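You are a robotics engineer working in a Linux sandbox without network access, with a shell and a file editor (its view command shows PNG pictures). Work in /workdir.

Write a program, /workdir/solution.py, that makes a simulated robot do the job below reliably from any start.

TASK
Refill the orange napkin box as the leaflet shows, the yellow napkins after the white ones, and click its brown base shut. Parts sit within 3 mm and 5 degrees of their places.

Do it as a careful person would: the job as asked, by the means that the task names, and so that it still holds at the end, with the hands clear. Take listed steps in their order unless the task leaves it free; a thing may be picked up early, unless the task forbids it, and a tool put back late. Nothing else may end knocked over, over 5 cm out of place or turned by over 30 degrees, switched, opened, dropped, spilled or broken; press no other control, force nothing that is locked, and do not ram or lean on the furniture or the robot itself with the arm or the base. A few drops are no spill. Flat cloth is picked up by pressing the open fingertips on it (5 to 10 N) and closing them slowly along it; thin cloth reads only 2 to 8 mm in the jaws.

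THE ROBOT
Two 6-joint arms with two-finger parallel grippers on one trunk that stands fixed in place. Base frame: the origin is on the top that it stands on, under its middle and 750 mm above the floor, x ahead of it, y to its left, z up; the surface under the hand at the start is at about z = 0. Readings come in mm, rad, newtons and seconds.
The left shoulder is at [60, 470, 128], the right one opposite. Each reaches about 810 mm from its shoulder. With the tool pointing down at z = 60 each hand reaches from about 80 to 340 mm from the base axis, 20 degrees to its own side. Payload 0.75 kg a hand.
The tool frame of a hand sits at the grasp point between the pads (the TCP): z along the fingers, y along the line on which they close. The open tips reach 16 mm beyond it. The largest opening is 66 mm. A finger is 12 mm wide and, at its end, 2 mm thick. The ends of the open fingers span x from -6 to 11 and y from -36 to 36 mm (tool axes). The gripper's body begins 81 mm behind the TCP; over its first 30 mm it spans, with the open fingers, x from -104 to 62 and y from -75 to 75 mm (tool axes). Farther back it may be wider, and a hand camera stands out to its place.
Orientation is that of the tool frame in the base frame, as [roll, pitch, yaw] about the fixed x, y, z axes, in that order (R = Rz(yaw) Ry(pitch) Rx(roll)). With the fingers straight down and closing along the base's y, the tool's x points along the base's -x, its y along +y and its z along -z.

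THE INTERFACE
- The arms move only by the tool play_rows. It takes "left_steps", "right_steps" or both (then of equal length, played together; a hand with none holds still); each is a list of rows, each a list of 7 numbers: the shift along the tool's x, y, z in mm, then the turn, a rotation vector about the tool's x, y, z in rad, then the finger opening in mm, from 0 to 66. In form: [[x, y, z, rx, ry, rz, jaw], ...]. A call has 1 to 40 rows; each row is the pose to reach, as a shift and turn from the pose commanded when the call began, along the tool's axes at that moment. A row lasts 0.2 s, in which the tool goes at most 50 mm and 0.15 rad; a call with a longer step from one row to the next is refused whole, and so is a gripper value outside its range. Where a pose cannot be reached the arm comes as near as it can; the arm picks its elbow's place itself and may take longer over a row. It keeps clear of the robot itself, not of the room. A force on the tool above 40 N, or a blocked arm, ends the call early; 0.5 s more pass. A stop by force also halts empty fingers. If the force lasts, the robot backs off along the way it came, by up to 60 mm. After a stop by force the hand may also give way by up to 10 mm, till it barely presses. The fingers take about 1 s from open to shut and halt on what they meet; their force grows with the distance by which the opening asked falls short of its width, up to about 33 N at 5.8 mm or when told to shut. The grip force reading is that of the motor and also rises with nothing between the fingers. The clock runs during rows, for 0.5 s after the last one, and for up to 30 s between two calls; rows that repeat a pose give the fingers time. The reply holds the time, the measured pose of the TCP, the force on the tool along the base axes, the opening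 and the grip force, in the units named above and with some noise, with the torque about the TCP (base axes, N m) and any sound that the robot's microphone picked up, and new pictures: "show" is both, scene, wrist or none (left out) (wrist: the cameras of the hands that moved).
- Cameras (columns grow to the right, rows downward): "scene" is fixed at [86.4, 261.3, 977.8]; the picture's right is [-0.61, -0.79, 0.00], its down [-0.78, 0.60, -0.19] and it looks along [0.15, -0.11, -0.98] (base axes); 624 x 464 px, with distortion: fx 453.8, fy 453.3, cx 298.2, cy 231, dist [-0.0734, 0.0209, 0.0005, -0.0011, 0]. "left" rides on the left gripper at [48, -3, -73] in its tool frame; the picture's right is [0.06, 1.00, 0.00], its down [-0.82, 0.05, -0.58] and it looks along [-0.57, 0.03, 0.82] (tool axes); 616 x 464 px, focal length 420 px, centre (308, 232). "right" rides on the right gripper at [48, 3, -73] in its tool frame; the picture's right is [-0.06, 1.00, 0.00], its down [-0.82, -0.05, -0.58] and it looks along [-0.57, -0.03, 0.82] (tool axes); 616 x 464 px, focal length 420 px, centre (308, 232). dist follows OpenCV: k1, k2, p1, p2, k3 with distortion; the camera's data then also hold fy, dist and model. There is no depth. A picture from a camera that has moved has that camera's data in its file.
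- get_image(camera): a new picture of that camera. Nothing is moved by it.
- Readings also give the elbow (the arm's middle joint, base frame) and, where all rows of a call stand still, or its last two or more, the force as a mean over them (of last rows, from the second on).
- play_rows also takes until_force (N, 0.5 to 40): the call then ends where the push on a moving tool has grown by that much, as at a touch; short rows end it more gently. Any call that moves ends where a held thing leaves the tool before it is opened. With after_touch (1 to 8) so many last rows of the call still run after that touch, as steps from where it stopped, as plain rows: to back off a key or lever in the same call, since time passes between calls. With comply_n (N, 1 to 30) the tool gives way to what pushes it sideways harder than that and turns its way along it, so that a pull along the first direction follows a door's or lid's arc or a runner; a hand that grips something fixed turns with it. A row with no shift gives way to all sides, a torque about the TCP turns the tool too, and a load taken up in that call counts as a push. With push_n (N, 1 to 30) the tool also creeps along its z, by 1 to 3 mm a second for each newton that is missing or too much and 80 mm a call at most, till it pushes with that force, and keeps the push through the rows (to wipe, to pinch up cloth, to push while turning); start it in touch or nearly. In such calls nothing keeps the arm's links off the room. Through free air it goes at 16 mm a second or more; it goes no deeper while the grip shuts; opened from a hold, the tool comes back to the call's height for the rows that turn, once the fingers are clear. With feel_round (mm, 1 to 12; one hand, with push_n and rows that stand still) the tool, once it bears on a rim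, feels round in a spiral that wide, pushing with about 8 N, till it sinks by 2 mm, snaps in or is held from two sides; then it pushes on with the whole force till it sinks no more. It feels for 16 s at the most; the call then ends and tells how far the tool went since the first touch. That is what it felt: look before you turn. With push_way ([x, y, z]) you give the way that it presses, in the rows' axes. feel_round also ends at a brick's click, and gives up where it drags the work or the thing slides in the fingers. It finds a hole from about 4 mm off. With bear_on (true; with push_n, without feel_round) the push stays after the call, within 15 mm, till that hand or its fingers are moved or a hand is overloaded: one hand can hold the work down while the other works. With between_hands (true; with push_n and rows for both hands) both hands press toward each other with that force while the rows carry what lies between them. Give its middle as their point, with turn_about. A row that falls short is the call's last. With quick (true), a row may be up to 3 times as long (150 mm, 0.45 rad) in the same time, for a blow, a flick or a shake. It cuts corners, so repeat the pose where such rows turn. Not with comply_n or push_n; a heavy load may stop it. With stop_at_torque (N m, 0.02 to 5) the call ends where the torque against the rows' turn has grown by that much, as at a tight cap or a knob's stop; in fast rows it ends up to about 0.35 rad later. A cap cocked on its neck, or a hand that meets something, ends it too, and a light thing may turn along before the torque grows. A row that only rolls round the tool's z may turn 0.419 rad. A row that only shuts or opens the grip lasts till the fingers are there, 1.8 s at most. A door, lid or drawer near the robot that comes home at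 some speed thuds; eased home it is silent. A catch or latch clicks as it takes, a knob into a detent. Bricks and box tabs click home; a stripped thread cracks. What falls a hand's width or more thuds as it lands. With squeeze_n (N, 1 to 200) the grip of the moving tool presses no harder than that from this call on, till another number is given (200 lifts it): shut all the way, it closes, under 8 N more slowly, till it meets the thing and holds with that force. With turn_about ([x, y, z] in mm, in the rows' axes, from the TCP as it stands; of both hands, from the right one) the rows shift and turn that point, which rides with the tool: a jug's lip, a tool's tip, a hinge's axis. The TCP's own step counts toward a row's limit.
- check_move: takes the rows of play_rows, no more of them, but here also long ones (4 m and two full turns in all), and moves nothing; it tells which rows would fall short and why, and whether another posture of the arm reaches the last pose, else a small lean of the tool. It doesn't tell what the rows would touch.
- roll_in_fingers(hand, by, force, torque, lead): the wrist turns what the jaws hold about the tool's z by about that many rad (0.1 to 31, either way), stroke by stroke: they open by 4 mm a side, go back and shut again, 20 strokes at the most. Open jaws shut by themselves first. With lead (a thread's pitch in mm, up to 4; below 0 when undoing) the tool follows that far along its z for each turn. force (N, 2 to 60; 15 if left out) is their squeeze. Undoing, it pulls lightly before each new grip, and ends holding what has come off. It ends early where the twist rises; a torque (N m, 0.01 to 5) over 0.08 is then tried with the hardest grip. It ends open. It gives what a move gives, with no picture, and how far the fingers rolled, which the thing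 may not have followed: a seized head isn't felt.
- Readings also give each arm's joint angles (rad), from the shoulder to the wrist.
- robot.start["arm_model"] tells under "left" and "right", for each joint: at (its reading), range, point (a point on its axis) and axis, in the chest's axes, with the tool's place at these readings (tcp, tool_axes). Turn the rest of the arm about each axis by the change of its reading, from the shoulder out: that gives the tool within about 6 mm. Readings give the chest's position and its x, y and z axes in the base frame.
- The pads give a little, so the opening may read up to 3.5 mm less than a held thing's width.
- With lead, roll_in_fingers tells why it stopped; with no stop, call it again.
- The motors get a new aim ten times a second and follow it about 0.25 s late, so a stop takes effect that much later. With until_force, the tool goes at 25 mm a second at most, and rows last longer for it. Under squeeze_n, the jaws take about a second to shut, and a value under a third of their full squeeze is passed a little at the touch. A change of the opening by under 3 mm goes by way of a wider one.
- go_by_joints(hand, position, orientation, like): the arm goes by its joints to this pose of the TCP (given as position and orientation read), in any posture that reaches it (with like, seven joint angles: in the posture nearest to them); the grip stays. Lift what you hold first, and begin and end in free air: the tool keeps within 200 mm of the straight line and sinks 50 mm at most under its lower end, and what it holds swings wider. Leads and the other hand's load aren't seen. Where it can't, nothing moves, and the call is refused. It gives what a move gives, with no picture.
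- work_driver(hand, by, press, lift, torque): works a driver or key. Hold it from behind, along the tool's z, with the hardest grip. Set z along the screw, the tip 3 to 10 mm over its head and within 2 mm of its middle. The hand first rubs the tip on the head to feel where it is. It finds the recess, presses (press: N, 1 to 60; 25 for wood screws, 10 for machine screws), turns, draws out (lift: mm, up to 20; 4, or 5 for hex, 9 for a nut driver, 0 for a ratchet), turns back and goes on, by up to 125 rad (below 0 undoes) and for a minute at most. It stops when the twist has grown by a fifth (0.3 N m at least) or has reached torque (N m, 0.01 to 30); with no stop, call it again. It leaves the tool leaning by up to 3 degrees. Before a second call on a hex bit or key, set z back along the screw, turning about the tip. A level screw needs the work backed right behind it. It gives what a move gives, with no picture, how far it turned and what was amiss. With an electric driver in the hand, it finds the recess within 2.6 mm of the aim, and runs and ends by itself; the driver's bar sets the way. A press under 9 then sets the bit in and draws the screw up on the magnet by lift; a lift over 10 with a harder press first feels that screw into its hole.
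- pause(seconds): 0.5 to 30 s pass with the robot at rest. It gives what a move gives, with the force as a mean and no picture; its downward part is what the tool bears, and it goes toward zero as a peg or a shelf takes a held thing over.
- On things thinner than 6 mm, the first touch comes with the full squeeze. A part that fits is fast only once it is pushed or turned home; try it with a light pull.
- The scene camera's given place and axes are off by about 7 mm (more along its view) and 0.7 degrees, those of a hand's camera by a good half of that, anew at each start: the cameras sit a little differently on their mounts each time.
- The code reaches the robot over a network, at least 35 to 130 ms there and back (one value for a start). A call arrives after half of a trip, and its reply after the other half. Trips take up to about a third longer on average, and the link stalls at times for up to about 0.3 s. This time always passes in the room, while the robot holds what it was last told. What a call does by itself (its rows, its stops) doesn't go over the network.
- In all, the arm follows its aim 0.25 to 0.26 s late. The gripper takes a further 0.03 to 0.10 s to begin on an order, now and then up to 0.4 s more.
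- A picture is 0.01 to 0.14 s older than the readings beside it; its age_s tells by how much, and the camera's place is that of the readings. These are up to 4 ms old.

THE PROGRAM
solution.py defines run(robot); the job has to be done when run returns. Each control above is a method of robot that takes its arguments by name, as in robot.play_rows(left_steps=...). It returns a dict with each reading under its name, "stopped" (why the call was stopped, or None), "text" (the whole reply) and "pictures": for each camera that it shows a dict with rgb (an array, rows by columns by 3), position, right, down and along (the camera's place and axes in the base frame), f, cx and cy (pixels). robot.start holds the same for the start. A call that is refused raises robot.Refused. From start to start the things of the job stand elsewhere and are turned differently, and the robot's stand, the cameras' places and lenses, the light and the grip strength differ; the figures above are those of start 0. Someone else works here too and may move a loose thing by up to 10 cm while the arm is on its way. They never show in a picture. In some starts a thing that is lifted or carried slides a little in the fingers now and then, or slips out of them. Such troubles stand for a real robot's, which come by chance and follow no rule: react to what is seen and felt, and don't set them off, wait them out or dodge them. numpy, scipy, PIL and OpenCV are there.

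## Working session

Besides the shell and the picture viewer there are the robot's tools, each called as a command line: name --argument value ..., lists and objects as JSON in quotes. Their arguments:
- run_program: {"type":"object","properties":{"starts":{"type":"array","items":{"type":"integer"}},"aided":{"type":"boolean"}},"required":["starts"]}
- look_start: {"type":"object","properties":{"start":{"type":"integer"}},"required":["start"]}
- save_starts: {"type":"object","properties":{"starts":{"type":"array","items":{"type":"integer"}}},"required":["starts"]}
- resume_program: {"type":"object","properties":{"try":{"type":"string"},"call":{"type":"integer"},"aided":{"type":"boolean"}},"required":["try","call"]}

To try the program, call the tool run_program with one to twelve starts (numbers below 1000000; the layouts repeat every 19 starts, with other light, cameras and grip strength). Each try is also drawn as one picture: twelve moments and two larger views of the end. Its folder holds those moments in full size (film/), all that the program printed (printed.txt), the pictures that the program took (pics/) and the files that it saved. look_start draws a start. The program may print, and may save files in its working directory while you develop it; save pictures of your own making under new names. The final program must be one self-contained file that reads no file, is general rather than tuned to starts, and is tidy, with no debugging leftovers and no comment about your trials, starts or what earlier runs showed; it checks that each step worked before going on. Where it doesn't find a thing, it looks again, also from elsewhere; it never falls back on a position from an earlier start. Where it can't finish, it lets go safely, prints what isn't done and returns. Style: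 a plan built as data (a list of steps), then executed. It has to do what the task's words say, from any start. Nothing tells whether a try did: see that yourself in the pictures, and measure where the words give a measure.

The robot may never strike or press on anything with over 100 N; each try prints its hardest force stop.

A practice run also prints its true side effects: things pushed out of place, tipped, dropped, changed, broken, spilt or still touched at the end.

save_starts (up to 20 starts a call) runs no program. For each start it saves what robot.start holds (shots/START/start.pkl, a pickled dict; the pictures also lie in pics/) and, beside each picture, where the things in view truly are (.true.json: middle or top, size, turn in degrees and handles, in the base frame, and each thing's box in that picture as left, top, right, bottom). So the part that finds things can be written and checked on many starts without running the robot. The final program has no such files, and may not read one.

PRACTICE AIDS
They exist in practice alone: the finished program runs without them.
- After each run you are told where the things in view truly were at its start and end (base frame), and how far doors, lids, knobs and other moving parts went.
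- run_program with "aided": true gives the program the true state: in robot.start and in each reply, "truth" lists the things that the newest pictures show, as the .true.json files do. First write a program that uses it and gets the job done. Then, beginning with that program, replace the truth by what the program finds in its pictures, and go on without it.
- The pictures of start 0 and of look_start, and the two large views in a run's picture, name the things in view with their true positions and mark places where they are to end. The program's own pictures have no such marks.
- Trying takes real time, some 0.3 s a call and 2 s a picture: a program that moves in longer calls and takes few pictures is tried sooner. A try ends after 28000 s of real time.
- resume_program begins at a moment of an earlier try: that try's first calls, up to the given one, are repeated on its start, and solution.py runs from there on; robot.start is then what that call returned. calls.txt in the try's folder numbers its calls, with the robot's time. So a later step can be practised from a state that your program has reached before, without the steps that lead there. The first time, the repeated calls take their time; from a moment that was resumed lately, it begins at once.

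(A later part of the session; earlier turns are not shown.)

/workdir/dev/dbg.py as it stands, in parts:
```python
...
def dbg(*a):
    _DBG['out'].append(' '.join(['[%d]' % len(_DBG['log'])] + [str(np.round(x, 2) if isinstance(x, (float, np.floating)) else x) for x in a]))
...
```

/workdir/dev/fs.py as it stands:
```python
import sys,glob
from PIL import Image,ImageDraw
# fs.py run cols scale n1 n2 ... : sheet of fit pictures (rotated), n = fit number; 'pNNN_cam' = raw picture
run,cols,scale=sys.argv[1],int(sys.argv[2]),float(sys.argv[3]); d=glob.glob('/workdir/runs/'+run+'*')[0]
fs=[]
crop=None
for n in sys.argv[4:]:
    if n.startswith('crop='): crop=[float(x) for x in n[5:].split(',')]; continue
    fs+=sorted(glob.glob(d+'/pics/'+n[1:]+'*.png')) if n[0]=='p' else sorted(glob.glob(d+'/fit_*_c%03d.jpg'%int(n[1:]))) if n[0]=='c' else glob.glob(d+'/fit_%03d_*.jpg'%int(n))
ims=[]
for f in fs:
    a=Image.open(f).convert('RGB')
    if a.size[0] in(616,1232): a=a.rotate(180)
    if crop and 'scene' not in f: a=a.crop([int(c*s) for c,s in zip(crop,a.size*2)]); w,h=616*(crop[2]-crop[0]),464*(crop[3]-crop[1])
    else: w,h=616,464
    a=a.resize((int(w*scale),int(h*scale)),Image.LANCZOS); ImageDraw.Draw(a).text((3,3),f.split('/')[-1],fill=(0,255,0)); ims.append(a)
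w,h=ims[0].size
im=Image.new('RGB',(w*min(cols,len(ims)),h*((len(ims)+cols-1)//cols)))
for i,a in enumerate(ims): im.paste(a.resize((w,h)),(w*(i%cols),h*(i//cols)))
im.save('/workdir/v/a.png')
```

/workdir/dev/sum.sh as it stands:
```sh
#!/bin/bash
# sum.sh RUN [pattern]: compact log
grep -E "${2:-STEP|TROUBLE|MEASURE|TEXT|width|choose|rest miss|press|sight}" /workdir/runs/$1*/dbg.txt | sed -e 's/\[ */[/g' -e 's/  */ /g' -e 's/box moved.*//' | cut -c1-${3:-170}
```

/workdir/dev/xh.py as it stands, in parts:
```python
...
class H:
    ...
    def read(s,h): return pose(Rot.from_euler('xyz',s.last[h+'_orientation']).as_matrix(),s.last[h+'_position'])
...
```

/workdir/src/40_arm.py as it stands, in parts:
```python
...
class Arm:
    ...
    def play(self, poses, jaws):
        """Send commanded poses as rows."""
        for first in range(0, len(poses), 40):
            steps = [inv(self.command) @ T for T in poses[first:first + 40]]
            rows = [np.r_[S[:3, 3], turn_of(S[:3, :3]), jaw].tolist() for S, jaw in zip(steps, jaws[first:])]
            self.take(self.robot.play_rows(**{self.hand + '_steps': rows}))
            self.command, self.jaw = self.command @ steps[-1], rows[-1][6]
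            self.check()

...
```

run_program --starts '[3,4,5,6,7,8,9,10]' --aided true

```text
start 3: the program ran to its end; ended at 500 s after 246 calls; force stops 0; side effects: none; picture: runs/014_start3/film.png
truly, at the start (base frame, mm): orange napkin box middle [221.0, -128.0, 30.0], turned -151.0 degrees; white napkin wad middle [310.0, 405.0, 61.0], turned -90.0 degrees; white napkin wad middle [310.0, 357.0, 61.0], turned -90.0 degrees; yellow napkin wad middle [310.0, 309.0, 61.0], turned -90.0 degrees; lifter plate middle [305.0, 192.0, 15.0], turned -179.0 degrees; brown snap base middle [310.0, 73.0, 36.0], turned -90.0 degrees; refill board middle [310.0, 215.0, 19.0], turned -90.0 degrees; napkin box leaflet middle [534.0, 53.0, 133.0], turned -92.0 degrees; standing paper napkin middle [349.0, -290.0, 90.0], its own corners [[348.0, -258.0, 40.0], [353.0, -322.0, 40.0], [355.0, -332.0, 138.0], [342.0, -248.0, 138.0]], 8% lying open; full napkin box middle [350.0, -290.0, 35.0], turned -82.0 degrees; boxed napkin stack middle [350.0, -290.0, 22.0]; full napkin box base middle [350.0, -290.0, 7.0], turned -82.0 degrees; napkin box base middle [484.0, 462.0, 7.0], turned -103.0 degrees; salt shaker middle [570.0, -250.0, 44.0], turned -90.0 degrees
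truly, at the end (base frame, mm): orange napkin box middle [235.0, -107.0, 30.0], turned -152.0 degrees; white napkin wad middle [236.0, -106.0, 9.0], turned -152.0 degrees; white napkin wad middle [237.0, -104.0, 23.0], turned -152.0 degrees; yellow napkin wad middle [239.0, -101.0, 52.0], turned -152.0 degrees; lifter plate middle [305.0, 192.0, 15.0], turned -179.0 degrees; brown snap base middle [310.0, 73.0, 36.0], turned -90.0 degrees; standing paper napkin middle [349.0, -290.0, 90.0], its own corners [[348.0, -258.0, 40.0], [353.0, -322.0, 40.0], [355.0, -332.0, 138.0], [342.0, -248.0, 138.0]], 8% lying open; full napkin box middle [350.0, -290.0, 35.0], turned -82.0 degrees; boxed napkin stack middle [350.0, -290.0, 22.0]; full napkin box base middle [350.0, -290.0, 7.0], turned -82.0 degrees; refill board middle [310.0, 215.0, 19.0], turned -90.0 degrees; napkin box base middle [484.0, 462.0, 7.0], turned -103.0 degrees; napkin wrapper middle [288.0, 688.0, 19.0]; napkin stack middle [285.0, 696.0, 17.0]; open paper napkin middle [340.0, -530.0, 1.0], its own corners [[243.0, -418.0, 0.0], [228.0, -627.0, 0.0], [437.0, -642.0, 0.0], [452.0, -433.0, 0.0]], 100% lying open; salt shaker middle [570.0, -250.0, 44.0], turned -90.0 degrees
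lay the yellow wad in the box: the yellow wad does not lie flat in the middle of the box
lay the yellow wad in the box: the yellow wad does not lie flat in the middle of the box
lay the yellow wad in the box: the yellow wad does not lie flat in the middle of the box
Not done: lay the yellow wad in the box; lay the lifter plate on the wads; set the brown base on the box; click the base shut; move the hands clear

start 4: the program ran to its end; ended at 300 s after 146 calls; force stops 0; side effects: none; picture: runs/014_start4/film.png
truly, at the start (base frame, mm): orange napkin box middle [264.0, -95.0, 30.0], turned -75.0 degrees; white napkin wad middle [249.0, 439.0, 61.0], turned -91.0 degrees; white napkin wad middle [250.0, 391.0, 61.0], turned -90.0 degrees; yellow napkin wad middle [252.0, 343.0, 61.0], turned -90.0 degrees; lifter plate middle [305.0, 248.0, 15.0], turned -47.0 degrees; brown snap base middle [261.0, 107.0, 36.0], turned -88.0 degrees; spray bottle middle [540.0, -610.0, 135.0], turned 110.0 degrees; standing paper napkin middle [299.0, -290.0, 90.0], its own corners [[298.0, -258.0, 40.0], [303.0, -322.0, 40.0], [305.0, -332.0, 138.0], [292.0, -248.0, 138.0]], 8% lying open; sponge middle [510.0, -460.0, 16.0]; refill board middle [255.0, 249.0, 19.0], turned -88.0 degrees; open paper napkin middle [290.0, -530.0, 1.0], its own corners [[193.0, -418.0, 0.0], [178.0, -627.0, 0.0], [387.0, -642.0, 0.0], [402.0, -433.0, 0.0]], 100% lying open; full napkin box middle [300.0, -290.0, 35.0], turned -82.0 degrees; pepper shaker middle [530.0, -320.0, 44.0], turned -90.0 degrees; napkin box base middle [449.0, 432.0, 7.0], turned -111.0 degrees; boxed napkin stack middle [300.0, -290.0, 22.0]; full napkin box base middle [300.0, -290.0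, 7.0], turned -82.0 degrees
truly, at the end (base frame, mm): orange napkin box middle [268.0, -82.0, 30.0], turned -76.0 degrees; white napkin wad middle [268.0, -81.0, 9.0], turned -76.0 degrees; white napkin wad middle [250.0, 391.0, 61.0], turned -90.0 degrees; yellow napkin wad middle [252.0, 343.0, 61.0], turned -90.0 degrees; lifter plate middle [305.0, 248.0, 15.0], turned -47.0 degrees; brown snap base middle [261.0, 107.0, 36.0], turned -88.0 degrees; standing paper napkin middle [299.0, -290.0, 90.0], its own corners [[298.0, -258.0, 40.0], [303.0, -322.0, 40.0], [305.0, -332.0, 138.0], [292.0, -248.0, 138.0]], 8% lying open; full napkin box middle [300.0, -290.0, 35.0], turned -82.0 degrees; boxed napkin stack middle [300.0, -290.0, 22.0]; full napkin box base middle [300.0, -290.0, 7.0], turned -82.0 degrees; salt shaker middle [520.0, -250.0, 44.0], turned -90.0 degrees; refill board middle [255.0, 249.0, 19.0], turned -88.0 degrees; pepper shaker middle [530.0, -320.0, 44.0], turned -90.0 degrees; napkin box base middle [449.0, 432.0, 7.0], turned -111.0 degrees; napkin box leaflet middle [502.0, 41.0, 133.0], turned -89.0 degrees; napkin wrapper middle [238.0, 688.0, 19.0]
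lay the second white wad in the box: the white wad is no longer where it was
lay the second white wad in the box: the white wad does not lie flat in the middle of the box
lay the second white wad in the box: the white wad does not lie flat in the middle of the box
Not done: lay the second white wad in the box; lay the yellow wad in the box; lay the lifter plate on the wads; set the brown base on the box; click the base shut; move the hands clear

start 5: the program ran to its end; ended at 532 s after 281 calls; force stops 0; side effects: none; picture: runs/014_start5/film.png
truly, at the start (base frame, mm): orange napkin box middle [261.0, -56.0, 30.0], turned -142.0 degrees; white napkin wad middle [252.0, 491.0, 61.0], turned -88.0 degrees; white napkin wad middle [253.0, 443.0, 61.0], turned -88.0 degrees; yellow napkin wad middle [256.0, 395.0, 61.0], turned -88.0 degrees; lifter plate middle [288.0, 303.0, 15.0], turned -53.0 degrees; brown snap base middle [268.0, 159.0, 36.0], turned -87.0 degrees; spray bottle middle [540.0, -560.0, 135.0], turned 110.0 degrees; sponge middle [510.0, -410.0, 16.0]; open paper napkin middle [290.0, -480.0, 1.0], its own corners [[193.0, -368.0, 0.0], [178.0, -577.0, 0.0], [387.0, -592.0, 0.0], [402.0, -383.0, 0.0]], 100% lying open; standing paper napkin middle [299.0, -240.0, 90.0], its own corners [[298.0, -208.0, 40.0], [303.0, -272.0, 40.0], [305.0, -282.0, 138.0], [292.0, -198.0, 138.0]], 8% lying open; pepper shaker middle [530.0, -270.0, 44.0], turned -90.0 degrees; full napkin box middle [300.0, -240.0, 35.0], turned -82.0 degrees; boxed napkin stack middle [300.0, -240.0, 22.0]; full napkin box base middle [300.0, -240.0, 7.0], turned -82.0 degrees; salt shaker middle [520.0, -200.0, 44.0], turned -90.0 degrees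; napkin box base middle [452.0, 464.0, 7.0], turned -84.0 degrees
truly, at the end (base frame, mm): orange napkin box middle [269.0, -47.0, 30.0], turned -140.0 degrees; lifter plate middle [269.0, -46.0, 51.0], turned -140.0 degrees; brown snap base middle [269.0, -47.0, 58.0], turned -50.0 degrees; standing paper napkin middle [299.0, -240.0, 90.0], its own corners [[298.0, -208.0, 40.0], [303.0, -272.0, 40.0], [305.0, -282.0, 138.0], [292.0, -198.0, 138.0]], 8% lying open; open paper napkin middle [290.0, -480.0, 1.0], its own corners [[193.0, -368.0, 0.0], [178.0, -577.0, 0.0], [387.0, -592.0, 0.0], [402.0, -383.0, 0.0]], 100% lying open; refill board middle [261.0, 301.0, 19.0], turned -87.0 degrees; full napkin box middle [300.0, -240.0, 35.0], turned -82.0 degrees; boxed napkin stack middle [300.0, -240.0, 22.0]; full napkin box base middle [300.0, -240.0, 7.0], turned -82.0 degrees; napkin box base middle [452.0, 464.0, 7.0], turned -84.0 degrees; spray bottle trigger middle [553.0, -594.0, 225.0], turned to -0.0 degrees (shut 0.0, open 20.0); sponge middle [510.0, -410.0, 16.0]; spray bottle middle [540.0, -560.0, 135.0], turned 110.0 degrees; napkin wrapper middle [238.0, 738.0, 19.0]; napkin stack middle [235.0, 746.0, 17.0]; pepper shaker middle [530.0, -270.0, 44.0], turned -90.0 degrees
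truly, parts that move: spray bottle trigger turns from 0 (shut) to 20 (open) degrees: -0 at the start, -0 to -0 on the way, -0 at the end
lay the yellow wad in the box: the right arm fell short
The box is refilled and its base is shut.

start 6: the program ran to its end; ended at 494 s after 250 calls; force stops 0; side effects: none; picture: runs/014_start6/film.png
truly, at the start (base frame, mm): orange napkin box middle [270.0, -95.0, 30.0], turned 35.0 degrees; white napkin wad middle [334.0, 432.0, 61.0], turned -97.0 degrees; white napkin wad middle [329.0, 384.0, 61.0], turned -97.0 degrees; yellow napkin wad middle [324.0, 336.0, 61.0], turned -97.0 degrees; lifter plate middle [344.0, 216.0, 15.0], turned 10.0 degrees; brown snap base middle [301.0, 102.0, 36.0], turned -96.0 degrees; standing paper napkin middle [349.0, -290.0, 90.0], its own corners [[348.0, -258.0, 40.0], [353.0, -322.0, 40.0], [355.0, -332.0, 138.0], [342.0, -248.0, 138.0]], 8% lying open; open paper napkin middle [340.0, -530.0, 1.0], its own corners [[243.0, -418.0, 0.0], [228.0, -627.0, 0.0], [437.0, -642.0, 0.0], [452.0, -433.0, 0.0]], 100% lying open; full napkin box middle [350.0, -290.0, 35.0], turned -82.0 degrees; sponge middle [560.0, -460.0, 16.0]; boxed napkin stack middle [350.0, -290.0, 22.0]; spray bottle middle [590.0, -610.0, 135.0], turned 110.0 degrees; spray bottle trigger middle [603.0, -644.0, 225.0], turned to -0.0 degrees (shut 0.0, open 20.0); full napkin box base middle [350.0, -290.0, 7.0], turned -82.0 degrees; pepper shaker middle [580.0, -320.0, 44.0], turned -90.0 degrees; salt shaker middle [570.0, -250.0, 44.0], turned -90.0 degrees
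truly, at the end (base frame, mm): orange napkin box middle [278.0, -77.0, 30.0], turned 35.0 degrees; white napkin wad middle [278.0, -76.0, 9.0], turned -145.0 degrees; white napkin wad middle [281.0, -76.0, 23.0], turned -145.0 degrees; yellow napkin wad middle [278.0, -71.0, 52.0], turned -55.0 degrees; lifter plate middle [344.0, 216.0, 15.0], turned 10.0 degrees; brown snap base middle [301.0, 102.0, 36.0], turned -96.0 degrees; standing paper napkin middle [349.0, -290.0, 90.0], its own corners [[348.0, -258.0, 40.0], [353.0, -322.0, 40.0], [355.0, -332.0, 138.0], [342.0, -248.0, 138.0]], 8% lying open; full napkin box middle [350.0, -290.0, 35.0], turned -82.0 degrees; full napkin box base middle [350.0, -290.0, 7.0], turned -82.0 degrees; salt shaker middle [570.0, -250.0, 44.0], turned -90.0 degrees; pepper shaker middle [580.0, -320.0, 44.0], turned -90.0 degrees; refill board middle [315.0, 243.0, 19.0], turned -96.0 degrees; open paper napkin middle [340.0, -530.0, 1.0], its own corners [[243.0, -418.0, 0.0], [228.0, -627.0, 0.0], [437.0, -642.0, 0.0], [452.0, -433.0, 0.0]], 100% lying open; napkin wrapper middle [288.0, 688.0, 19.0]; napkin box leaflet middle [530.0, 44.0, 133.0], turned -93.0 degrees; napkin stack middle [285.0, 696.0, 17.0]
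truly, parts that move: spray bottle trigger turns from 0 (shut) to 20 (open) degrees: -0 at the start, -0 to -0 on the way, -0 at the end
lay the yellow wad in the box: the yellow wad does not lie flat in the middle of the box
lay the yellow wad in the box: 1721.7366608222555 is not a number from -1500 to 1500
lay the yellow wad in the box: the right arm fell short
Not done: lay the yellow wad in the box; lay the lifter plate on the wads; set the brown base on the box; click the base shut; move the hands clear

start 7: the program ran to its end; ended at 486 s after 244 calls; force stops 0; side effects: none; picture: runs/014_start7/film.png
truly, at the start (base frame, mm): orange napkin box middle [260.0, -104.0, 30.0], turned 80.0 degrees; white napkin wad middle [262.0, 437.0, 61.0], turned -88.0 degrees; white napkin wad middle [264.0, 389.0, 61.0], turned -89.0 degrees; yellow napkin wad middle [266.0, 341.0, 61.0], turned -89.0 degrees; lifter plate middle [293.0, 250.0, 15.0], turned -123.0 degrees; brown snap base middle [276.0, 106.0, 36.0], turned -88.0 degrees; sponge middle [510.0, -460.0, 16.0]; spray bottle middle [540.0, -610.0, 135.0], turned 110.0 degrees; standing paper napkin middle [299.0, -290.0, 90.0], its own corners [[298.0, -258.0, 40.0], [303.0, -322.0, 40.0], [305.0, -332.0, 138.0], [292.0, -248.0, 138.0]], 8% lying open; spray bottle trigger middle [553.0, -644.0, 225.0], turned to -0.0 degrees (shut 0.0, open 20.0); open paper napkin middle [290.0, -530.0, 1.0], its own corners [[193.0, -418.0, 0.0], [178.0, -627.0, 0.0], [387.0, -642.0, 0.0], [402.0, -433.0, 0.0]], 100% lying open; full napkin box middle [300.0, -290.0, 35.0], turned -82.0 degrees; pepper shaker middle [530.0, -320.0, 44.0], turned -90.0 degrees; boxed napkin stack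 middle [300.0, -290.0, 22.0]; full napkin box base middle [300.0, -290.0, 7.0], turned -82.0 degrees; salt shaker middle [520.0, -250.0, 44.0], turned -90.0 degrees
truly, at the end (base frame, mm): orange napkin box middle [267.0, -89.0, 30.0], turned 80.0 degrees; white napkin wad middle [267.0, -87.0, 9.0], turned -99.0 degrees; white napkin wad middle [268.0, -88.0, 23.0], turned -98.0 degrees; yellow napkin wad middle [270.0, -85.0, 52.0], turned -100.0 degrees; lifter plate middle [293.0, 250.0, 15.0], turned -123.0 degrees; brown snap base middle [276.0, 106.0, 36.0], turned -88.0 degrees; standing paper napkin middle [299.0, -290.0, 90.0], its own corners [[298.0, -258.0, 40.0], [303.0, -322.0, 40.0], [305.0, -332.0, 138.0], [292.0, -248.0, 138.0]], 8% lying open; full napkin box middle [300.0, -290.0, 35.0], turned -82.0 degrees; boxed napkin stack middle [300.0, -290.0, 22.0]; full napkin box base middle [300.0, -290.0, 7.0], turned -82.0 degrees; refill board middle [270.0, 248.0, 19.0], turned -88.0 degrees; napkin box base middle [448.0, 342.0, 7.0], turned -82.0 degrees; napkin wrapper middle [238.0, 688.0, 19.0]; salt shaker middle [520.0, -250.0, 44.0], turned -90.0 degrees; napkin stack middle [235.0, 696.0, 17.0]; pepper shaker middle [530.0, -320.0, 44.0], turned -90.0 degrees
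truly, parts that move: spray bottle trigger turns from 0 (shut) to 20 (open) degrees: -0 at the start, -0 to -0 on the way, -0 at the end
lay the yellow wad in the box: -1701.223318937362 is not a number from -1500 to 1500
lay the yellow wad in the box: the yellow wad does not lie flat in the middle of the box
lay the yellow wad in the box: the yellow wad does not lie flat in the middle of the box
Not done: lay the yellow wad in the box; lay the lifter plate on the wads; set the brown base on the box; click the base shut; move the hands clear

start 8: the program ran to its end; ended at 478 s after 237 calls; force stops 0; side effects: none; picture: runs/014_start8/film.png
truly, at the start (base frame, mm): orange napkin box middle [227.0, -100.0, 30.0], turned 85.0 degrees; white napkin wad middle [241.0, 412.0, 61.0], turned -85.0 degrees; white napkin wad middle [246.0, 364.0, 61.0], turned -85.0 degrees; yellow napkin wad middle [250.0, 317.0, 61.0], turned -85.0 degrees; lifter plate middle [259.0, 196.0, 15.0], turned 74.0 degrees; brown snap base middle [270.0, 81.0, 36.0], turned -85.0 degrees; sponge middle [510.0, -460.0, 16.0]; spray bottle middle [540.0, -610.0, 135.0], turned 110.0 degrees; standing paper napkin middle [299.0, -290.0, 90.0], its own corners [[298.0, -258.0, 40.0], [303.0, -322.0, 40.0], [305.0, -332.0, 138.0], [292.0, -248.0, 138.0]], 8% lying open; spray bottle trigger middle [553.0, -644.0, 225.0], turned to -0.0 degrees (shut 0.0, open 20.0); open paper napkin middle [290.0, -530.0, 1.0], its own corners [[193.0, -418.0, 0.0], [178.0, -627.0, 0.0], [387.0, -642.0, 0.0], [402.0, -433.0, 0.0]], 100% lying open; full napkin box middle [300.0, -290.0, 35.0], turned -82.0 degrees; pepper shaker middle [530.0, -320.0, 44.0], turned -90.0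 degrees; boxed napkin stack middle [300.0, -290.0, 22.0]; full napkin box base middle [300.0, -290.0, 7.0], turned -82.0 degrees; refill board middle [258.0, 223.0, 19.0], turned -85.0 degrees
truly, at the end (base frame, mm): orange napkin box middle [236.0, -82.0, 30.0], turned 86.0 degrees; white napkin wad middle [237.0, -80.0, 23.0], turned -93.0 degrees; white napkin wad middle [236.0, -80.0, 9.0], turned -94.0 degrees; yellow napkin wad middle [239.0, -77.0, 52.0], turned -94.0 degrees; lifter plate middle [259.0, 196.0, 15.0], turned 74.0 degrees; brown snap base middle [270.0, 82.0, 36.0], turned -85.0 degrees; standing paper napkin middle [299.0, -290.0, 90.0], its own corners [[298.0, -258.0, 40.0], [303.0, -322.0, 40.0], [305.0, -332.0, 138.0], [292.0, -248.0, 138.0]], 8% lying open; full napkin box middle [300.0, -290.0, 35.0], turned -82.0 degrees; boxed napkin stack middle [300.0, -290.0, 22.0]; full napkin box base middle [300.0, -290.0, 7.0], turned -82.0 degrees; napkin box base middle [446.0, 456.0, 7.0], turned -98.0 degrees; refill board middle [258.0, 223.0, 19.0], turned -85.0 degrees; napkin wrapper middle [238.0, 688.0, 19.0]; napkin stack middle [235.0, 696.0, 17.0]; salt shaker middle [520.0, -250.0, 44.0], turned -90.0 degrees; open paper napkin middle [290.0, -530.0, 1.0], its own corners [[193.0, -418.0, 0.0], [178.0, -627.0, 0.0], [387.0, -642.0, 0.0], [402.0, -433.0, 0.0]], 100% lying open
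truly, parts that move: spray bottle trigger turns from 0 (shut) to 20 (open) degrees: -0 at the start, -0 to -0 on the way, -0 at the end
lay the yellow wad in the box: the yellow wad does not lie flat in the middle of the box
lay the yellow wad in the box: the yellow wad does not lie flat in the middle of the box
lay the yellow wad in the box: the yellow wad does not lie flat in the middle of the box
Not done: lay the yellow wad in the box; lay the lifter plate on the wads; set the brown base on the box; click the base shut; move the hands clear

start 9: the program ran to its end; ended at 535 s after 259 calls; force stops 0; side effects: none; picture: runs/014_start9/film.png
truly, at the start (base frame, mm): orange napkin box middle [211.0, -47.0, 30.0], turned 10.0 degrees; white napkin wad middle [338.0, 472.0, 61.0], turned -96.0 degrees; white napkin wad middle [331.0, 424.0, 61.0], turned -96.0 degrees; yellow napkin wad middle [323.0, 377.0, 61.0], turned -96.0 degrees; lifter plate middle [234.0, 272.0, 15.0], turned 178.0 degrees; brown snap base middle [285.0, 144.0, 36.0], turned -99.0 degrees; open paper napkin middle [340.0, -480.0, 1.0], its own corners [[243.0, -368.0, 0.0], [228.0, -577.0, 0.0], [437.0, -592.0, 0.0], [452.0, -383.0, 0.0]], 100% lying open; spray bottle middle [590.0, -560.0, 135.0], turned 110.0 degrees; spray bottle trigger middle [603.0, -594.0, 225.0], turned to -0.0 degrees (shut 0.0, open 20.0); sponge middle [560.0, -410.0, 16.0]; standing paper napkin middle [349.0, -240.0, 90.0], its own corners [[348.0, -208.0, 40.0], [353.0, -272.0, 40.0], [355.0, -282.0, 138.0], [342.0, -198.0, 138.0]], 8% lying open; napkin box base middle [496.0, 462.0, 7.0], turned -91.0 degrees; full napkin box middle [350.0, -240.0, 35.0], turned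 -82.0 degrees; boxed napkin stack middle [350.0, -240.0, 22.0]; refill board middle [308.0, 284.0, 19.0], turned -99.0 degrees; full napkin box base middle [350.0, -240.0, 7.0], turned -82.0 degrees
truly, at the end (base frame, mm): orange napkin box middle [221.0, -42.0, 30.0], turned 9.0 degrees; white napkin wad middle [223.0, -43.0, 23.0], turned -171.0 degrees; yellow napkin wad middle [223.0, -38.0, 52.0], turned -81.0 degrees; lifter plate middle [234.0, 272.0, 15.0], turned 178.0 degrees; brown snap base middle [285.0, 152.0, 36.0], turned -99.0 degrees; standing paper napkin middle [349.0, -240.0, 90.0], its own corners [[348.0, -208.0, 40.0], [353.0, -272.0, 40.0], [355.0, -282.0, 138.0], [342.0, -198.0, 138.0]], 8% lying open; full napkin box middle [350.0, -240.0, 35.0], turned -82.0 degrees; refill board middle [308.0, 285.0, 19.0], turned -99.0 degrees; napkin box leaflet middle [543.0, 80.0, 133.0], turned -91.0 degrees; napkin box base middle [496.0, 462.0, 7.0], turned -91.0 degrees; salt shaker middle [570.0, -200.0, 44.0], turned -90.0 degrees; napkin wrapper middle [288.0, 738.0, 19.0]; napkin stack middle [285.0, 746.0, 17.0]; pepper shaker middle [580.0, -270.0, 44.0], turned -90.0 degrees
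truly, parts that move: spray bottle trigger turns from 0 (shut) to 20 (open) degrees: -0 at the start, -0 to -0 on the way, -0 at the end
lay the yellow wad in the box: the yellow wad does not lie flat in the middle of the box
lay the yellow wad in the box: the right arm fell short
lay the yellow wad in the box: the right arm fell short
Not done: lay the yellow wad in the box; lay the lifter plate on the wads; set the brown base on the box; click the base shut; move the hands clear

start 10: the program ran to its end; ended at 393 s after 217 calls; force stops 0; side effects: none; picture: runs/014_start10/film.png
truly, at the start (base frame, mm): orange napkin box middle [236.0, -81.0, 30.0], turned 66.0 degrees; white napkin wad middle [249.0, 429.0, 61.0], turned -85.0 degrees; white napkin wad middle [252.0, 381.0, 61.0], turned -85.0 degrees; yellow napkin wad middle [255.0, 333.0, 61.0], turned -85.0 degrees; lifter plate middle [217.0, 239.0, 15.0], turned 102.0 degrees; brown snap base middle [267.0, 97.0, 36.0], turned -87.0 degrees; spray bottle trigger middle [553.0, -644.0, 225.0], turned to -0.0 degrees (shut 0.0, open 20.0); spray bottle middle [540.0, -610.0, 135.0], turned 110.0 degrees; napkin box base middle [442.0, 426.0, 7.0], turned -87.0 degrees; standing paper napkin middle [299.0, -290.0, 90.0], its own corners [[298.0, -258.0, 40.0], [303.0, -322.0, 40.0], [305.0, -332.0, 138.0], [292.0, -248.0, 138.0]], 8% lying open; sponge middle [510.0, -460.0, 16.0]; open paper napkin middle [290.0, -530.0, 1.0], its own corners [[193.0, -418.0, 0.0], [178.0, -627.0, 0.0], [387.0, -642.0, 0.0], [402.0, -433.0, 0.0]], 100% lying open; full napkin box middle [300.0, -290.0, 35.0], turned -82.0 degrees; pepper shaker middle [530.0, -320.0, 44.0], turned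 -90.0 degrees; boxed napkin stack middle [300.0, -290.0, 22.0]; napkin box middle [600.0, 408.0, 30.0], turned -94.0 degrees
truly, at the end (base frame, mm): orange napkin box middle [236.0, -83.0, 30.0], turned 66.0 degrees; lifter plate middle [236.0, -83.0, 51.0], turned 155.0 degrees; brown snap base middle [236.0, -83.0, 58.0], turned -114.0 degrees; standing paper napkin middle [299.0, -290.0, 90.0], its own corners [[298.0, -258.0, 40.0], [303.0, -322.0, 40.0], [305.0, -332.0, 138.0], [292.0, -248.0, 138.0]], 8% lying open; full napkin box middle [300.0, -290.0, 35.0], turned -82.0 degrees; open paper napkin middle [290.0, -530.0, 1.0], its own corners [[193.0, -418.0, 0.0], [178.0, -627.0, 0.0], [387.0, -642.0, 0.0], [402.0, -433.0, 0.0]], 100% lying open; boxed napkin stack middle [300.0, -290.0, 22.0]; full napkin box base middle [300.0, -290.0, 7.0], turned -82.0 degrees; refill board middle [260.0, 239.0, 19.0], turned -87.0 degrees; napkin box base middle [442.0, 426.0, 7.0], turned -87.0 degrees; napkin wrapper middle [238.0, 688.0, 19.0]; napkin stack middle [235.0, 696.0, 17.0]; sponge middle [510.0, -460.0, 16.0]; spray bottle trigger middle [553.0, -644.0, 225.0], turned to -0.0 degrees (shut 0.0, open 20.0); pepper shaker middle [530.0, -320.0, 44.0], turned -90.0 degrees; spray bottle middle [540.0, -610.0, 135.0], turned 110.0 degrees
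truly, parts that move: spray bottle trigger turns from 0 (shut) to 20 (open) degrees: -0 at the start, -0 to -0 on the way, -0 at the end
The box is refilled and its base is shut.
```

```bash
cd /workdir && for s in 3 7 10; do echo == $s; dev/sum.sh 014_start$s "STEP|TROUBLE|MEASURE|rest miss|dab" 120 | head -26; done
```

```text
== 3
[0] STEP find the orange box and the refill board
[8] STEP lay the first white wad in the box
[30] rest miss [0.6 -1.5 0.7] [-0. 0.1 -0.1]
[35] rest miss [-0.5 -0.8 -0.1] [-0.2 -0.1 -0.1]
[39] MEASURE 0.86 0.98 66.58 [-1.7 -1.5 -0.1] [-0. 0. -0.2] 
[45] dab [1.4 1.3 -0. ] [-2.6, -6.5, 6.6]
[49] MEASURE 0.97 0.99 65.56 [-1. -1.1 -0.1] [0. -0.1 -0.3] 
[49] STEP lay the second white wad in the box
[71] rest miss [0.6 -0.8 -0.5] [-0.4 -0. -0.2]
[75] MEASURE 0.89 1.0 72.0 [-2.3 -0.8 -0.1] [-0. 0. 0.2] 
[81] dab [2. 0.7 -0. ] [-2.3, -4.0, 4.4]
[85] MEASURE 0.99 1.0 72.0 [-1.7 -0.7 -0.1] [-0. -0. 0.2] 
[85] STEP lay the yellow wad in the box
[108] rest miss [0.3 -0.8 -1.5] [-0.3 -0.2 0.1]
[112] MEASURE 0.88 0.82 64.09 [-7.3 -1.7 14.6] [-0. 17.3 -0.8] 
[118] dab [5. -0. 0.] [-1.8, -3.2, 8.9]
[122] MEASURE 0.84 0.9 70.52 [-7.1 -2.2 14.5] [-0.2 18. -0.6] 
[125] dab [5. 0. 0.] [-1.9, -4.1, 8.4]
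[129] MEASURE 0.82 0.8 62.74 [-7.4 -2.3 14.4] [-0.2 17.8 -0.4] 
[132] dab [5. 0. 0.] [-1.3, 0.2, 10.0]
[136] MEASURE 0.83 0.82 63.94 [-7.3 -2.5 14.5] [-0.1 17.9 -0.2] 
[139] dab [5. 0. 0.] [-1.0, 0.4, 11.0]
[143] MEASURE 0.82 0.75 58.29 [-7.6 -2.7 14.4] [-0.1 17.7 -0.1] 
[146] dab [5. 0. 0.] [-0.3, -1.6, 12.9]
[150] MEASURE 0.84 0.76 57.87 [-6.8 -3. 14.4] [-0.3 19.1 0.3] 
[150] TROUBLE the yellow wad does not lie flat in the middle of the box
== 7
[0] STEP find the orange box and the refill board
[8] STEP lay the first white wad in the box
[30] rest miss [1.1 -0.5 2.3] [0.2 -0. -0.3]
[34] MEASURE 1.0 0.73 48.64 [-1.7 -0.8 -0. ] [-0. 0. -0.2] 
[34] STEP lay the second white wad in the box
[57] rest miss [0.1 -0.3 0.1] [-0.1 0. 0.1]
[61] MEASURE 1.0 0.93 67.22 [-2.2 -0.1 -0.1] [-0. -0. 0.1] 
[67] dab [1.8 0.1 -0. ] [-0.7, -1.7, 5.9]
[71] MEASURE 1.0 0.97 67.65 [-0.8 -0. -0.1] [-0.1 -0.1 0.2] 
[71] STEP lay the yellow wad in the box
[93] rest miss [0.7 1.7 0.4] [0.1 -0. -0. ]
[99] rest miss [0.3 -0.2 0.6] [-0.1 -0. 0. ]
[103] MEASURE 1.0 1.0 104.0 [-8.9 -0.1 14.9] [-0.1 16.6 0.2] 
[110] dab [5. 0. 0.] [0.6, 3.0, 9.1]
[114] MEASURE 1.0 1.0 78.0 [-8.4 0.2 14.7] [-0.1 16.9 0.2] 
[117] dab [5. 0. 0.] [0.8, 2.2, 9.8]
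[121] MEASURE 0.98 1.0 78.0 [-8.2 0.6 14.7] [-0.1 16.9 0.2] 
[124] dab [5. 0. 0.] [2.4, 3.4, 9.8]
[128] MEASURE 0.99 1.0 104.0 [-8.7 0.4 14.6] [0.1 14.9 -0. ] 
[133] dab [5. -0. 0.] [0.1, 0.1, 9.2]
[137] MEASURE 0.98 1.0 104.0 [-8.5 0.5 14.6] [0.1 14.5 -0. ] 
[141] dab [5. -0. 0.] [0.9, 0.7, 9.6]
[143] TROUBLE -1701.223318937362 is not a number from -1500 to 1500
[152] STEP lay the yellow wad in the box
[156] MEASURE 0.98 1.0 78.0 [-5. -0.1 16.2] [-0.6 17.9 0.6] 
[157] MEASURE 0.98 1.0 78.0 [-4.9 -0.1 16.2] [-0.7 17.9 0.6] 
== 10
[0] STEP find the orange box and the refill board
[8] STEP lay the first white wad in the box
[30] rest miss [-0.3 2. -0.4] [-0.2 -0. 0.2]
[34] rest miss [-0.2 1.3 1. ] [0.2 0.1 -0.2]
[38] rest miss [0.1 0. 1.2] [0.2 0. -0.2]
[42] MEASURE 1.0 0.95 64.63 [-1.3 0.7 -0.1] [-0.1 -0. -0.1] 
[42] STEP lay the second white wad in the box
[65] rest miss [0.4 1.2 -0.7] [0.1 -0.1 -0.2]
[69] rest miss [-0.3 0.2 -0. ] [0. 0. 0.]
[73] MEASURE 1.0 1.0 72.0 [-2. 0.5 -0.1] [-0.1 -0. 0.2] 
[80] dab [1.7 -0.5 -0. ] [-0.2, 1.0, 6.4]
[84] MEASURE 1.0 1.0 72.0 [-1.3 0.7 -0.1] [-0. -0. 0.2] 
[84] STEP lay the yellow wad in the box
[107] rest miss [0.2 0.8 1.7] [0.2 -0.3 -0.2]
[111] MEASURE 1.0 1.0 76.0 [-2.4 1.6 -0.1] [-0.1 -0. 0. ] 
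[117] dab [2. -1.4 -0. ] [-1.2, -1.5, 8.2]
[121] MEASURE 1.0 1.0 76.0 [-1.9 1. -0.1] [-0.1 -0. 0. ] 
[121] STEP lay the lifter plate on the wads
[145] rest miss [1.4 0.5 -0.3] [-0.1 -0. -0.6]
[149] MEASURE 0.93 0.82 105.44 [4.6 2.2 1.1] [-1.6 -0. 179.6] 
[155] dab [-3.9 -1.9 -0. ] [0.3, -1.9, 3.9]
[159] MEASURE 0.88 0.8 103.59 [0.3 0.4 -0.4] [-0.2 -0. -0.9] 
[159] STEP set the brown base on the box
[193] MEASURE 1.0 0.87 180.0 [-4.3 0.4 3.7] [0.1 3. -0.1] 
[205] MEASURE 1.0 0.86 154.18 [-0.3 -0. 0.5] [0. -0.5 0. ] 
[205] STEP click the base shut
```

```bash
cd /workdir && python3 dev/fs.py 014_start7 3 1.3 crop=0.2,0.15,0.8,0.85 c91 c99 c103 c114 c137 c156
```

```text
(no output)
```

View /workdir/v/a.png

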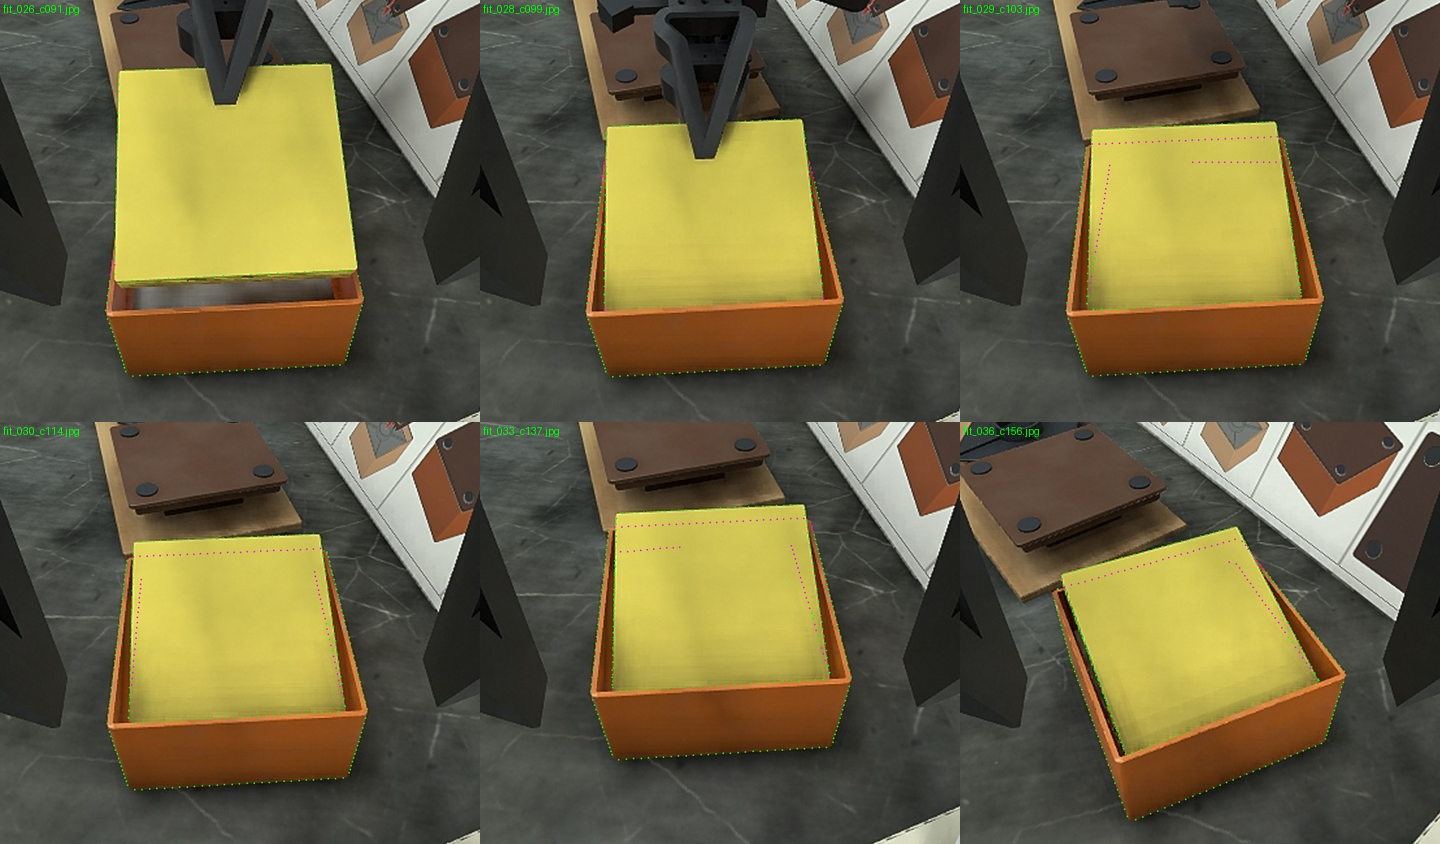

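```bash
cd /workdir && sl(){ sed -e 's/\[ */[/g' -e 's/  */ /g' runs/$1/dbg.txt | awk -F'[][]' -v a=$2 -v b=$3 '$2>=a && $2<=b' | grep -v -E "route|truth" | cut -c1-140; }; sl 014_start7 129 145; echo; n=$(grep TROUBLE runs/014_start5/dbg.txt | head -1 | tr -d '[' | cut -d']' -f1); sl 014_start5 $((n-12)) $n; echo; sl 014_start4 36 62 | head -30
cat > dev/sl.sh <<'EOF'
#!/bin/bash
sed -e 's/\[ */[/g' -e 's/  */ /g' /workdir/runs/$1*/dbg.txt | awk -F'[][]' -v a=$2 -v b=$3 '$2>=a && $2<=b' | grep -v -E "${4:-route|truth}" | cut -c1-${5:-150}
EOF
chmod +x dev/sl.sh
```

```text
[129] moved right [-1.4 -0.5 1.4] [0. 0.2 -0.1]
[130] settled right [1.4 1.3 1.6] [0.4 -0.2 -0. ]
[131] settled right [-1.1 -2. -1.4] [-0.1 0.1 -0. ]
[132] settled right [0.2 1.3 -1.5] [0.1 -0. -0.1]
[133] moved right [1.3 2.8 8. ] [0.7 -0.5 0.2]
[133] dab [5. -0. 0.] [0.1, 0.1, 9.2]
[134] moved right [0.7 0.1 -1.4] [-0.3 0. -0.1]
[135] moved right [0.8 -0.2 -1.4] [-0.6 0.1 0.1]
[136] settled right [-0.7 0.2 -2.4] [-0.7 0.3 -0. ]
[137] MEASURE 0.98 1.0 104.0 [-8.5 0.5 14.6] [0.1 14.5 -0. ] box moved [0.7 1.2 0.1] [-0. -0. -0.1]
[138] moved right [-0.2 0.6 2.1] [0.4 -0.3 0.2]
[139] settled right [-0. 0.5 2.5] [0. 0.1 -0.1]
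[140] settled right [0.6 -1.4 -0.4] [0. 0.1 -0.1]
[141] moved right [1.8 0.9 8.7] [0.7 -0.4 0.2]
[141] dab [5. -0. 0.] [0.9, 0.7, 9.6]
[142] moved right [2.2 -3.1 -7. ] [-0.4 0.3 -0.1]
[143] moved right [-4.8 0.6 -21.7] [-0.6 0.1 0.1]
[143] TROUBLE -1701.223318937362 is not a number from -1500 to 1500
[144] swing right [61. 13. 95. -0. 69. -20.] [-0.3 0.3 -1.4 0. 1.2 -0.3] 278.4
[145] moved right [0.6 0.9 -0.8] [-0.1 0.1 0.1]

[138] settled right [-0.6 0.1 1.5] [0. -0.1 0.2]
[139] moved right [1.3 1.5 6.9] [0.9 -0.3 -0.2]
[139] dab [5. 0.1 0. ] [0.1, -1.1, 8.3]
[140] moved right [0.5 -0.1 -2.4] [-0.2 0. -0.3]
[141] moved right [1.1 -0.5 -3.3] [-0.3 0.1 -0. ]
[142] settled right [1.1 1.1 -5.8] [-0.4 0.5 -0. ]
[143] MEASURE 0.96 1.0 76.0 [-6.5 2.7 14.5] [-0.2 17.1 0.3] box moved [0.4 1.3 -0.5] [-0. -0. -0.1]
[144] moved right [0.5 0. 2.5] [0.5 -0.1 -0.2]
[145] settled right [-0.4 0.1 2. ] [0.1 0.1 0. ]
[146] settled right [-0.2 -0.7 1.2] [0.1 -0. -0.1]
[147] moved right [1. 1.1 8.6] [0.8 -0.4 0. ]
[147] dab [5. 0.1 0. ] [2.7, 1.7, 11.0]
[148] moved right [2.7 0.6 -4.7] [-0.3 -0.1 0.1]
[149] moved right [13. 0.9 -15. ] [-0.4 0.3 -0.1]
[150] TROUBLE the right arm fell short

[36] moved left [0.5 -0.4 1. ] [-0.3 -0. -0. ]
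[37] moved left [-0. -1. 1.4] [-0.3 -0.1 -0. ]
[38] MEASURE 0.9 1.0 67.96 [-1.9 0.4 -0.1] [0. -0.1 -0.1] box moved [-0.4 1.5 -0.9] [0.3 0.2 0.2]
[38] STEP lay the second white wad in the box
[39] go left 0.28 [71. -47. 124. -6. 105. 83.]
[41] swing left [71. -47. 123. -6. 105. 83.] [1.9 -2.2 -1.1 -1.4 -1.4 -3.7] 70.8
[42] settled left [-0.1 0.2 0.9] [-0.4 0. -0.2]
[43] rack 0.49 54.12 [284.4 -8.7 60. ]
[43] choose 2.1 [15. -15. 109. 6. 108. 24.] [58. 21. 98. 77. 36. 9.] side -74.1
[43] go right 0.0 [43. -4. 100. 6. 82. -64.]
[44] swing right [43. -4. 100. 6. 83. -64.] [2.1 0.9 -9.2 -4.9 9.1 4. ] 74.5
[45] settled right [1.3 0.9 0.8] [-0. 0. -0.1]
[46] sight right 0.92 132.22 [1.6 -0.4 1.2] [-0.1 -0.3 -0.1]
[47] swing left [16. -15. 109. 5. 108. 24.] [2.1 1.5 5.8 -3.8 -0.7 2.4] 78.9
[48] settled left [-0.3 -0.4 -0.4] [0.1 0.2 0.3]
[49] wad 0.23 13.13 [-5.7 -3.5 -7.6] [0. -0. -0.1]
[49] TROUBLE the white wad is no longer where it was
[50] swing right [43. -4. 100. 6. 82. -64.] [0.2 -0.7 0.8 -0. -0.1 0.2] 82.2
[51] swing left [16. -15. 109. 6. 108. 25.] [-0.3 -0.1 0.1 -0.1 0. -0.4] 83.0
[51] go left 0.0 [14. -31. 113. -1. 101. 18.]
[52] swing left [14. -31. 113. -1. 101. 19.] [0.3 1.5 -1.7 -0.3 4.5 2.8] 84.2
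[53] settled left [-0.1 -0.3 -0.7] [-0. -0.1 0.1]
[53] go right 0.0 [51. -6. 103. -0. 84. -41.]
[54] swing right [51. -6. 103. -0. 84. -41.] [-3.7 2.1 -3. 5.7 -0. -8.1] 87.5
[55] settled right [-0.3 -0.7 0.3] [-0.1 -0.1 0.2]
[56] sight right 0.85 122.37 [-0.2 -0.5 -0.2] [-0.2 0.1 0. ]
[56] STEP lay the second white wad in the box
[56] go right 0.0 [40. 5. 88. 6. 87. -86.]
[57] swing right [40. 5. 89. 7. 86. -86.] [-2.5 -5.2 9.6 0.1 -6.3 2.6] 91.5
[58] settled right [0.4 -0.4 0.4] [-0. -0.1 -0.2]
```

```bash
cd /workdir && python3 - <<'EOF'
p='src/40_arm.py'; s=open(p).read()
s=s.replace("self.command, self.jaw = self.command @ steps[-1], rows[-1][6]","self.command, self.jaw = poses[first + len(rows) - 1], rows[-1][6]")
open(p,'w').write(s)
EOF
grep -hE "\] (rack|wad) " runs/014*/dbg.txt | sed -e 's/\[ */[/g' -e 's/  */ /g' | paste - - | cut -c1-150; python3 dev/fs.py 014_start4 2 1.2 c11 c18 c43 c49
```

```text
[11] rack 0.54 59.55 [283.8 -8.2 61.6]	[18] wad 0.6 66.0 [-8.4 1.4 -3.7] [-0.3 -0. -0.1]
[47] rack 0.54 58.86 [327.7 2.7 66.5]	[53] wad 0.56 61.65 [0.5 6.3 -1.4] [-0.2 -0. -0.2]
[88] rack 0.86 95.0 [234.1 -7.3 58.1]	[94] wad 0.98 108.0 [-6.2 2.9 -4.5] [-0.1 -0.2 -0.1]
[11] rack 0.55 60.33 [329.1 -9.4 57.9]	[18] wad 0.73 71.73 [-4.6 2.6 -3.1] [-0.1 0. -0.5]
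[53] rack 0.72 79.27 [283.9 -2.1 60.2]	[59] wad 0.85 83.87 [-0.2 0.7 -3.7] [-0.4 0. -0.6]
[89] rack 0.71 78.36 [227.4 -12.3 53.7]	[95] wad 0.96 106.0 [-7.3 7.7 -0.7] [-0.8 0.1 -0.1]
[11] rack 0.64 70.69 [329.8 0.5 62.9]	[18] wad 0.53 31.0 [0.4 -1.5 3.5] [0. 0. -0.2]
[43] rack 0.49 54.12 [284.4 -8.7 60. ]	[49] wad 0.23 13.13 [-5.7 -3.5 -7.6] [0. -0. -0.1]
[12] rack 0.62 67.73 [330.2 2.2 59.2]	[19] wad 0.9 52.36 [5.2 -5.4 -2.5] [0. -0. -0.]
[50] rack 0.51 56.28 [282. 2.6 59.8]	[56] wad 0.88 51.25 [0.9 -4.8 5.4] [-0. -0. 0.1]
[81] rack 0.96 105.83 [233.7 2.6 57.5]	[87] wad 0.96 106.0 [2.1 -2.5 -3.1] [-0.7 0. -0.4]
[11] rack 0.73 80.08 [327.9 -3.9 60.7]	[18] wad 0.65 66.17 [2.4 0.7 1.3] [0.5 -0.1 -0.2]
[42] rack 0.52 57.6 [279.9 -2.6 58. ]	[48] wad 0.68 68.04 [1. 1.6 -1.4] [0.4 -0.1 -0.3]
[78] rack 0.81 89.0 [227.1 -9.9 53.6]	[84] wad 0.98 108.0 [-6.9 6.5 -2.6] [-0.3 -0.3 -0.1]
[11] rack 0.63 69.0 [333.4 -0.8 57.6]	[18] wad 0.88 96.57 [0.4 1.1 -3. ] [-0.2 0. -0.2]
[39] rack 0.6 66.03 [285.5 -6.9 50.3]	[45] wad 0.86 94.67 [-5.5 -0.1 -2.9] [-0.4 0. -0.3]
[75] rack 0.72 78.77 [230.6 -7.7 53.5]	[81] wad 0.99 109.0 [-6.5 6.1 -2.7] [-0.4 -0.2 -0.3]
[11] rack 0.81 88.68 [283.8 1.9 60.6]	[18] wad 0.61 35.46 [-2.6 -1.2 1.6] [0. 0. 0.1]
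[41] rack 0.6 66.33 [331.5 -0.1 62.8]	[47] wad 0.72 79.38 [-1. -0.5 -1.4] [-0.3 -0. -0. ]
[77] rack 0.81 88.9 [233.5 -6.7 55.5]	[83] wad 0.99 109.0 [-7.6 1.9 -4.8] [-0.4 0.1 -0. ]
[11] rack 0.73 80.44 [283.9 -3.3 60.8]	[18] wad 0.83 83.68 [0.5 -1.5 -1.7] [-0.6 0.2 -0.3]
[47] rack 0.39 42.53 [328.6 5.1 64.4]	[53] wad 0.51 56.46 [12.3 0.9 -1.4] [-0.5 0. -0.2]
[82] rack 0.72 79.47 [235.9 -5.1 58.7]	[88] wad 0.99 97.0 [-0.6 -0.7 -3.3] [-0.7 0.1 -0.2]
```

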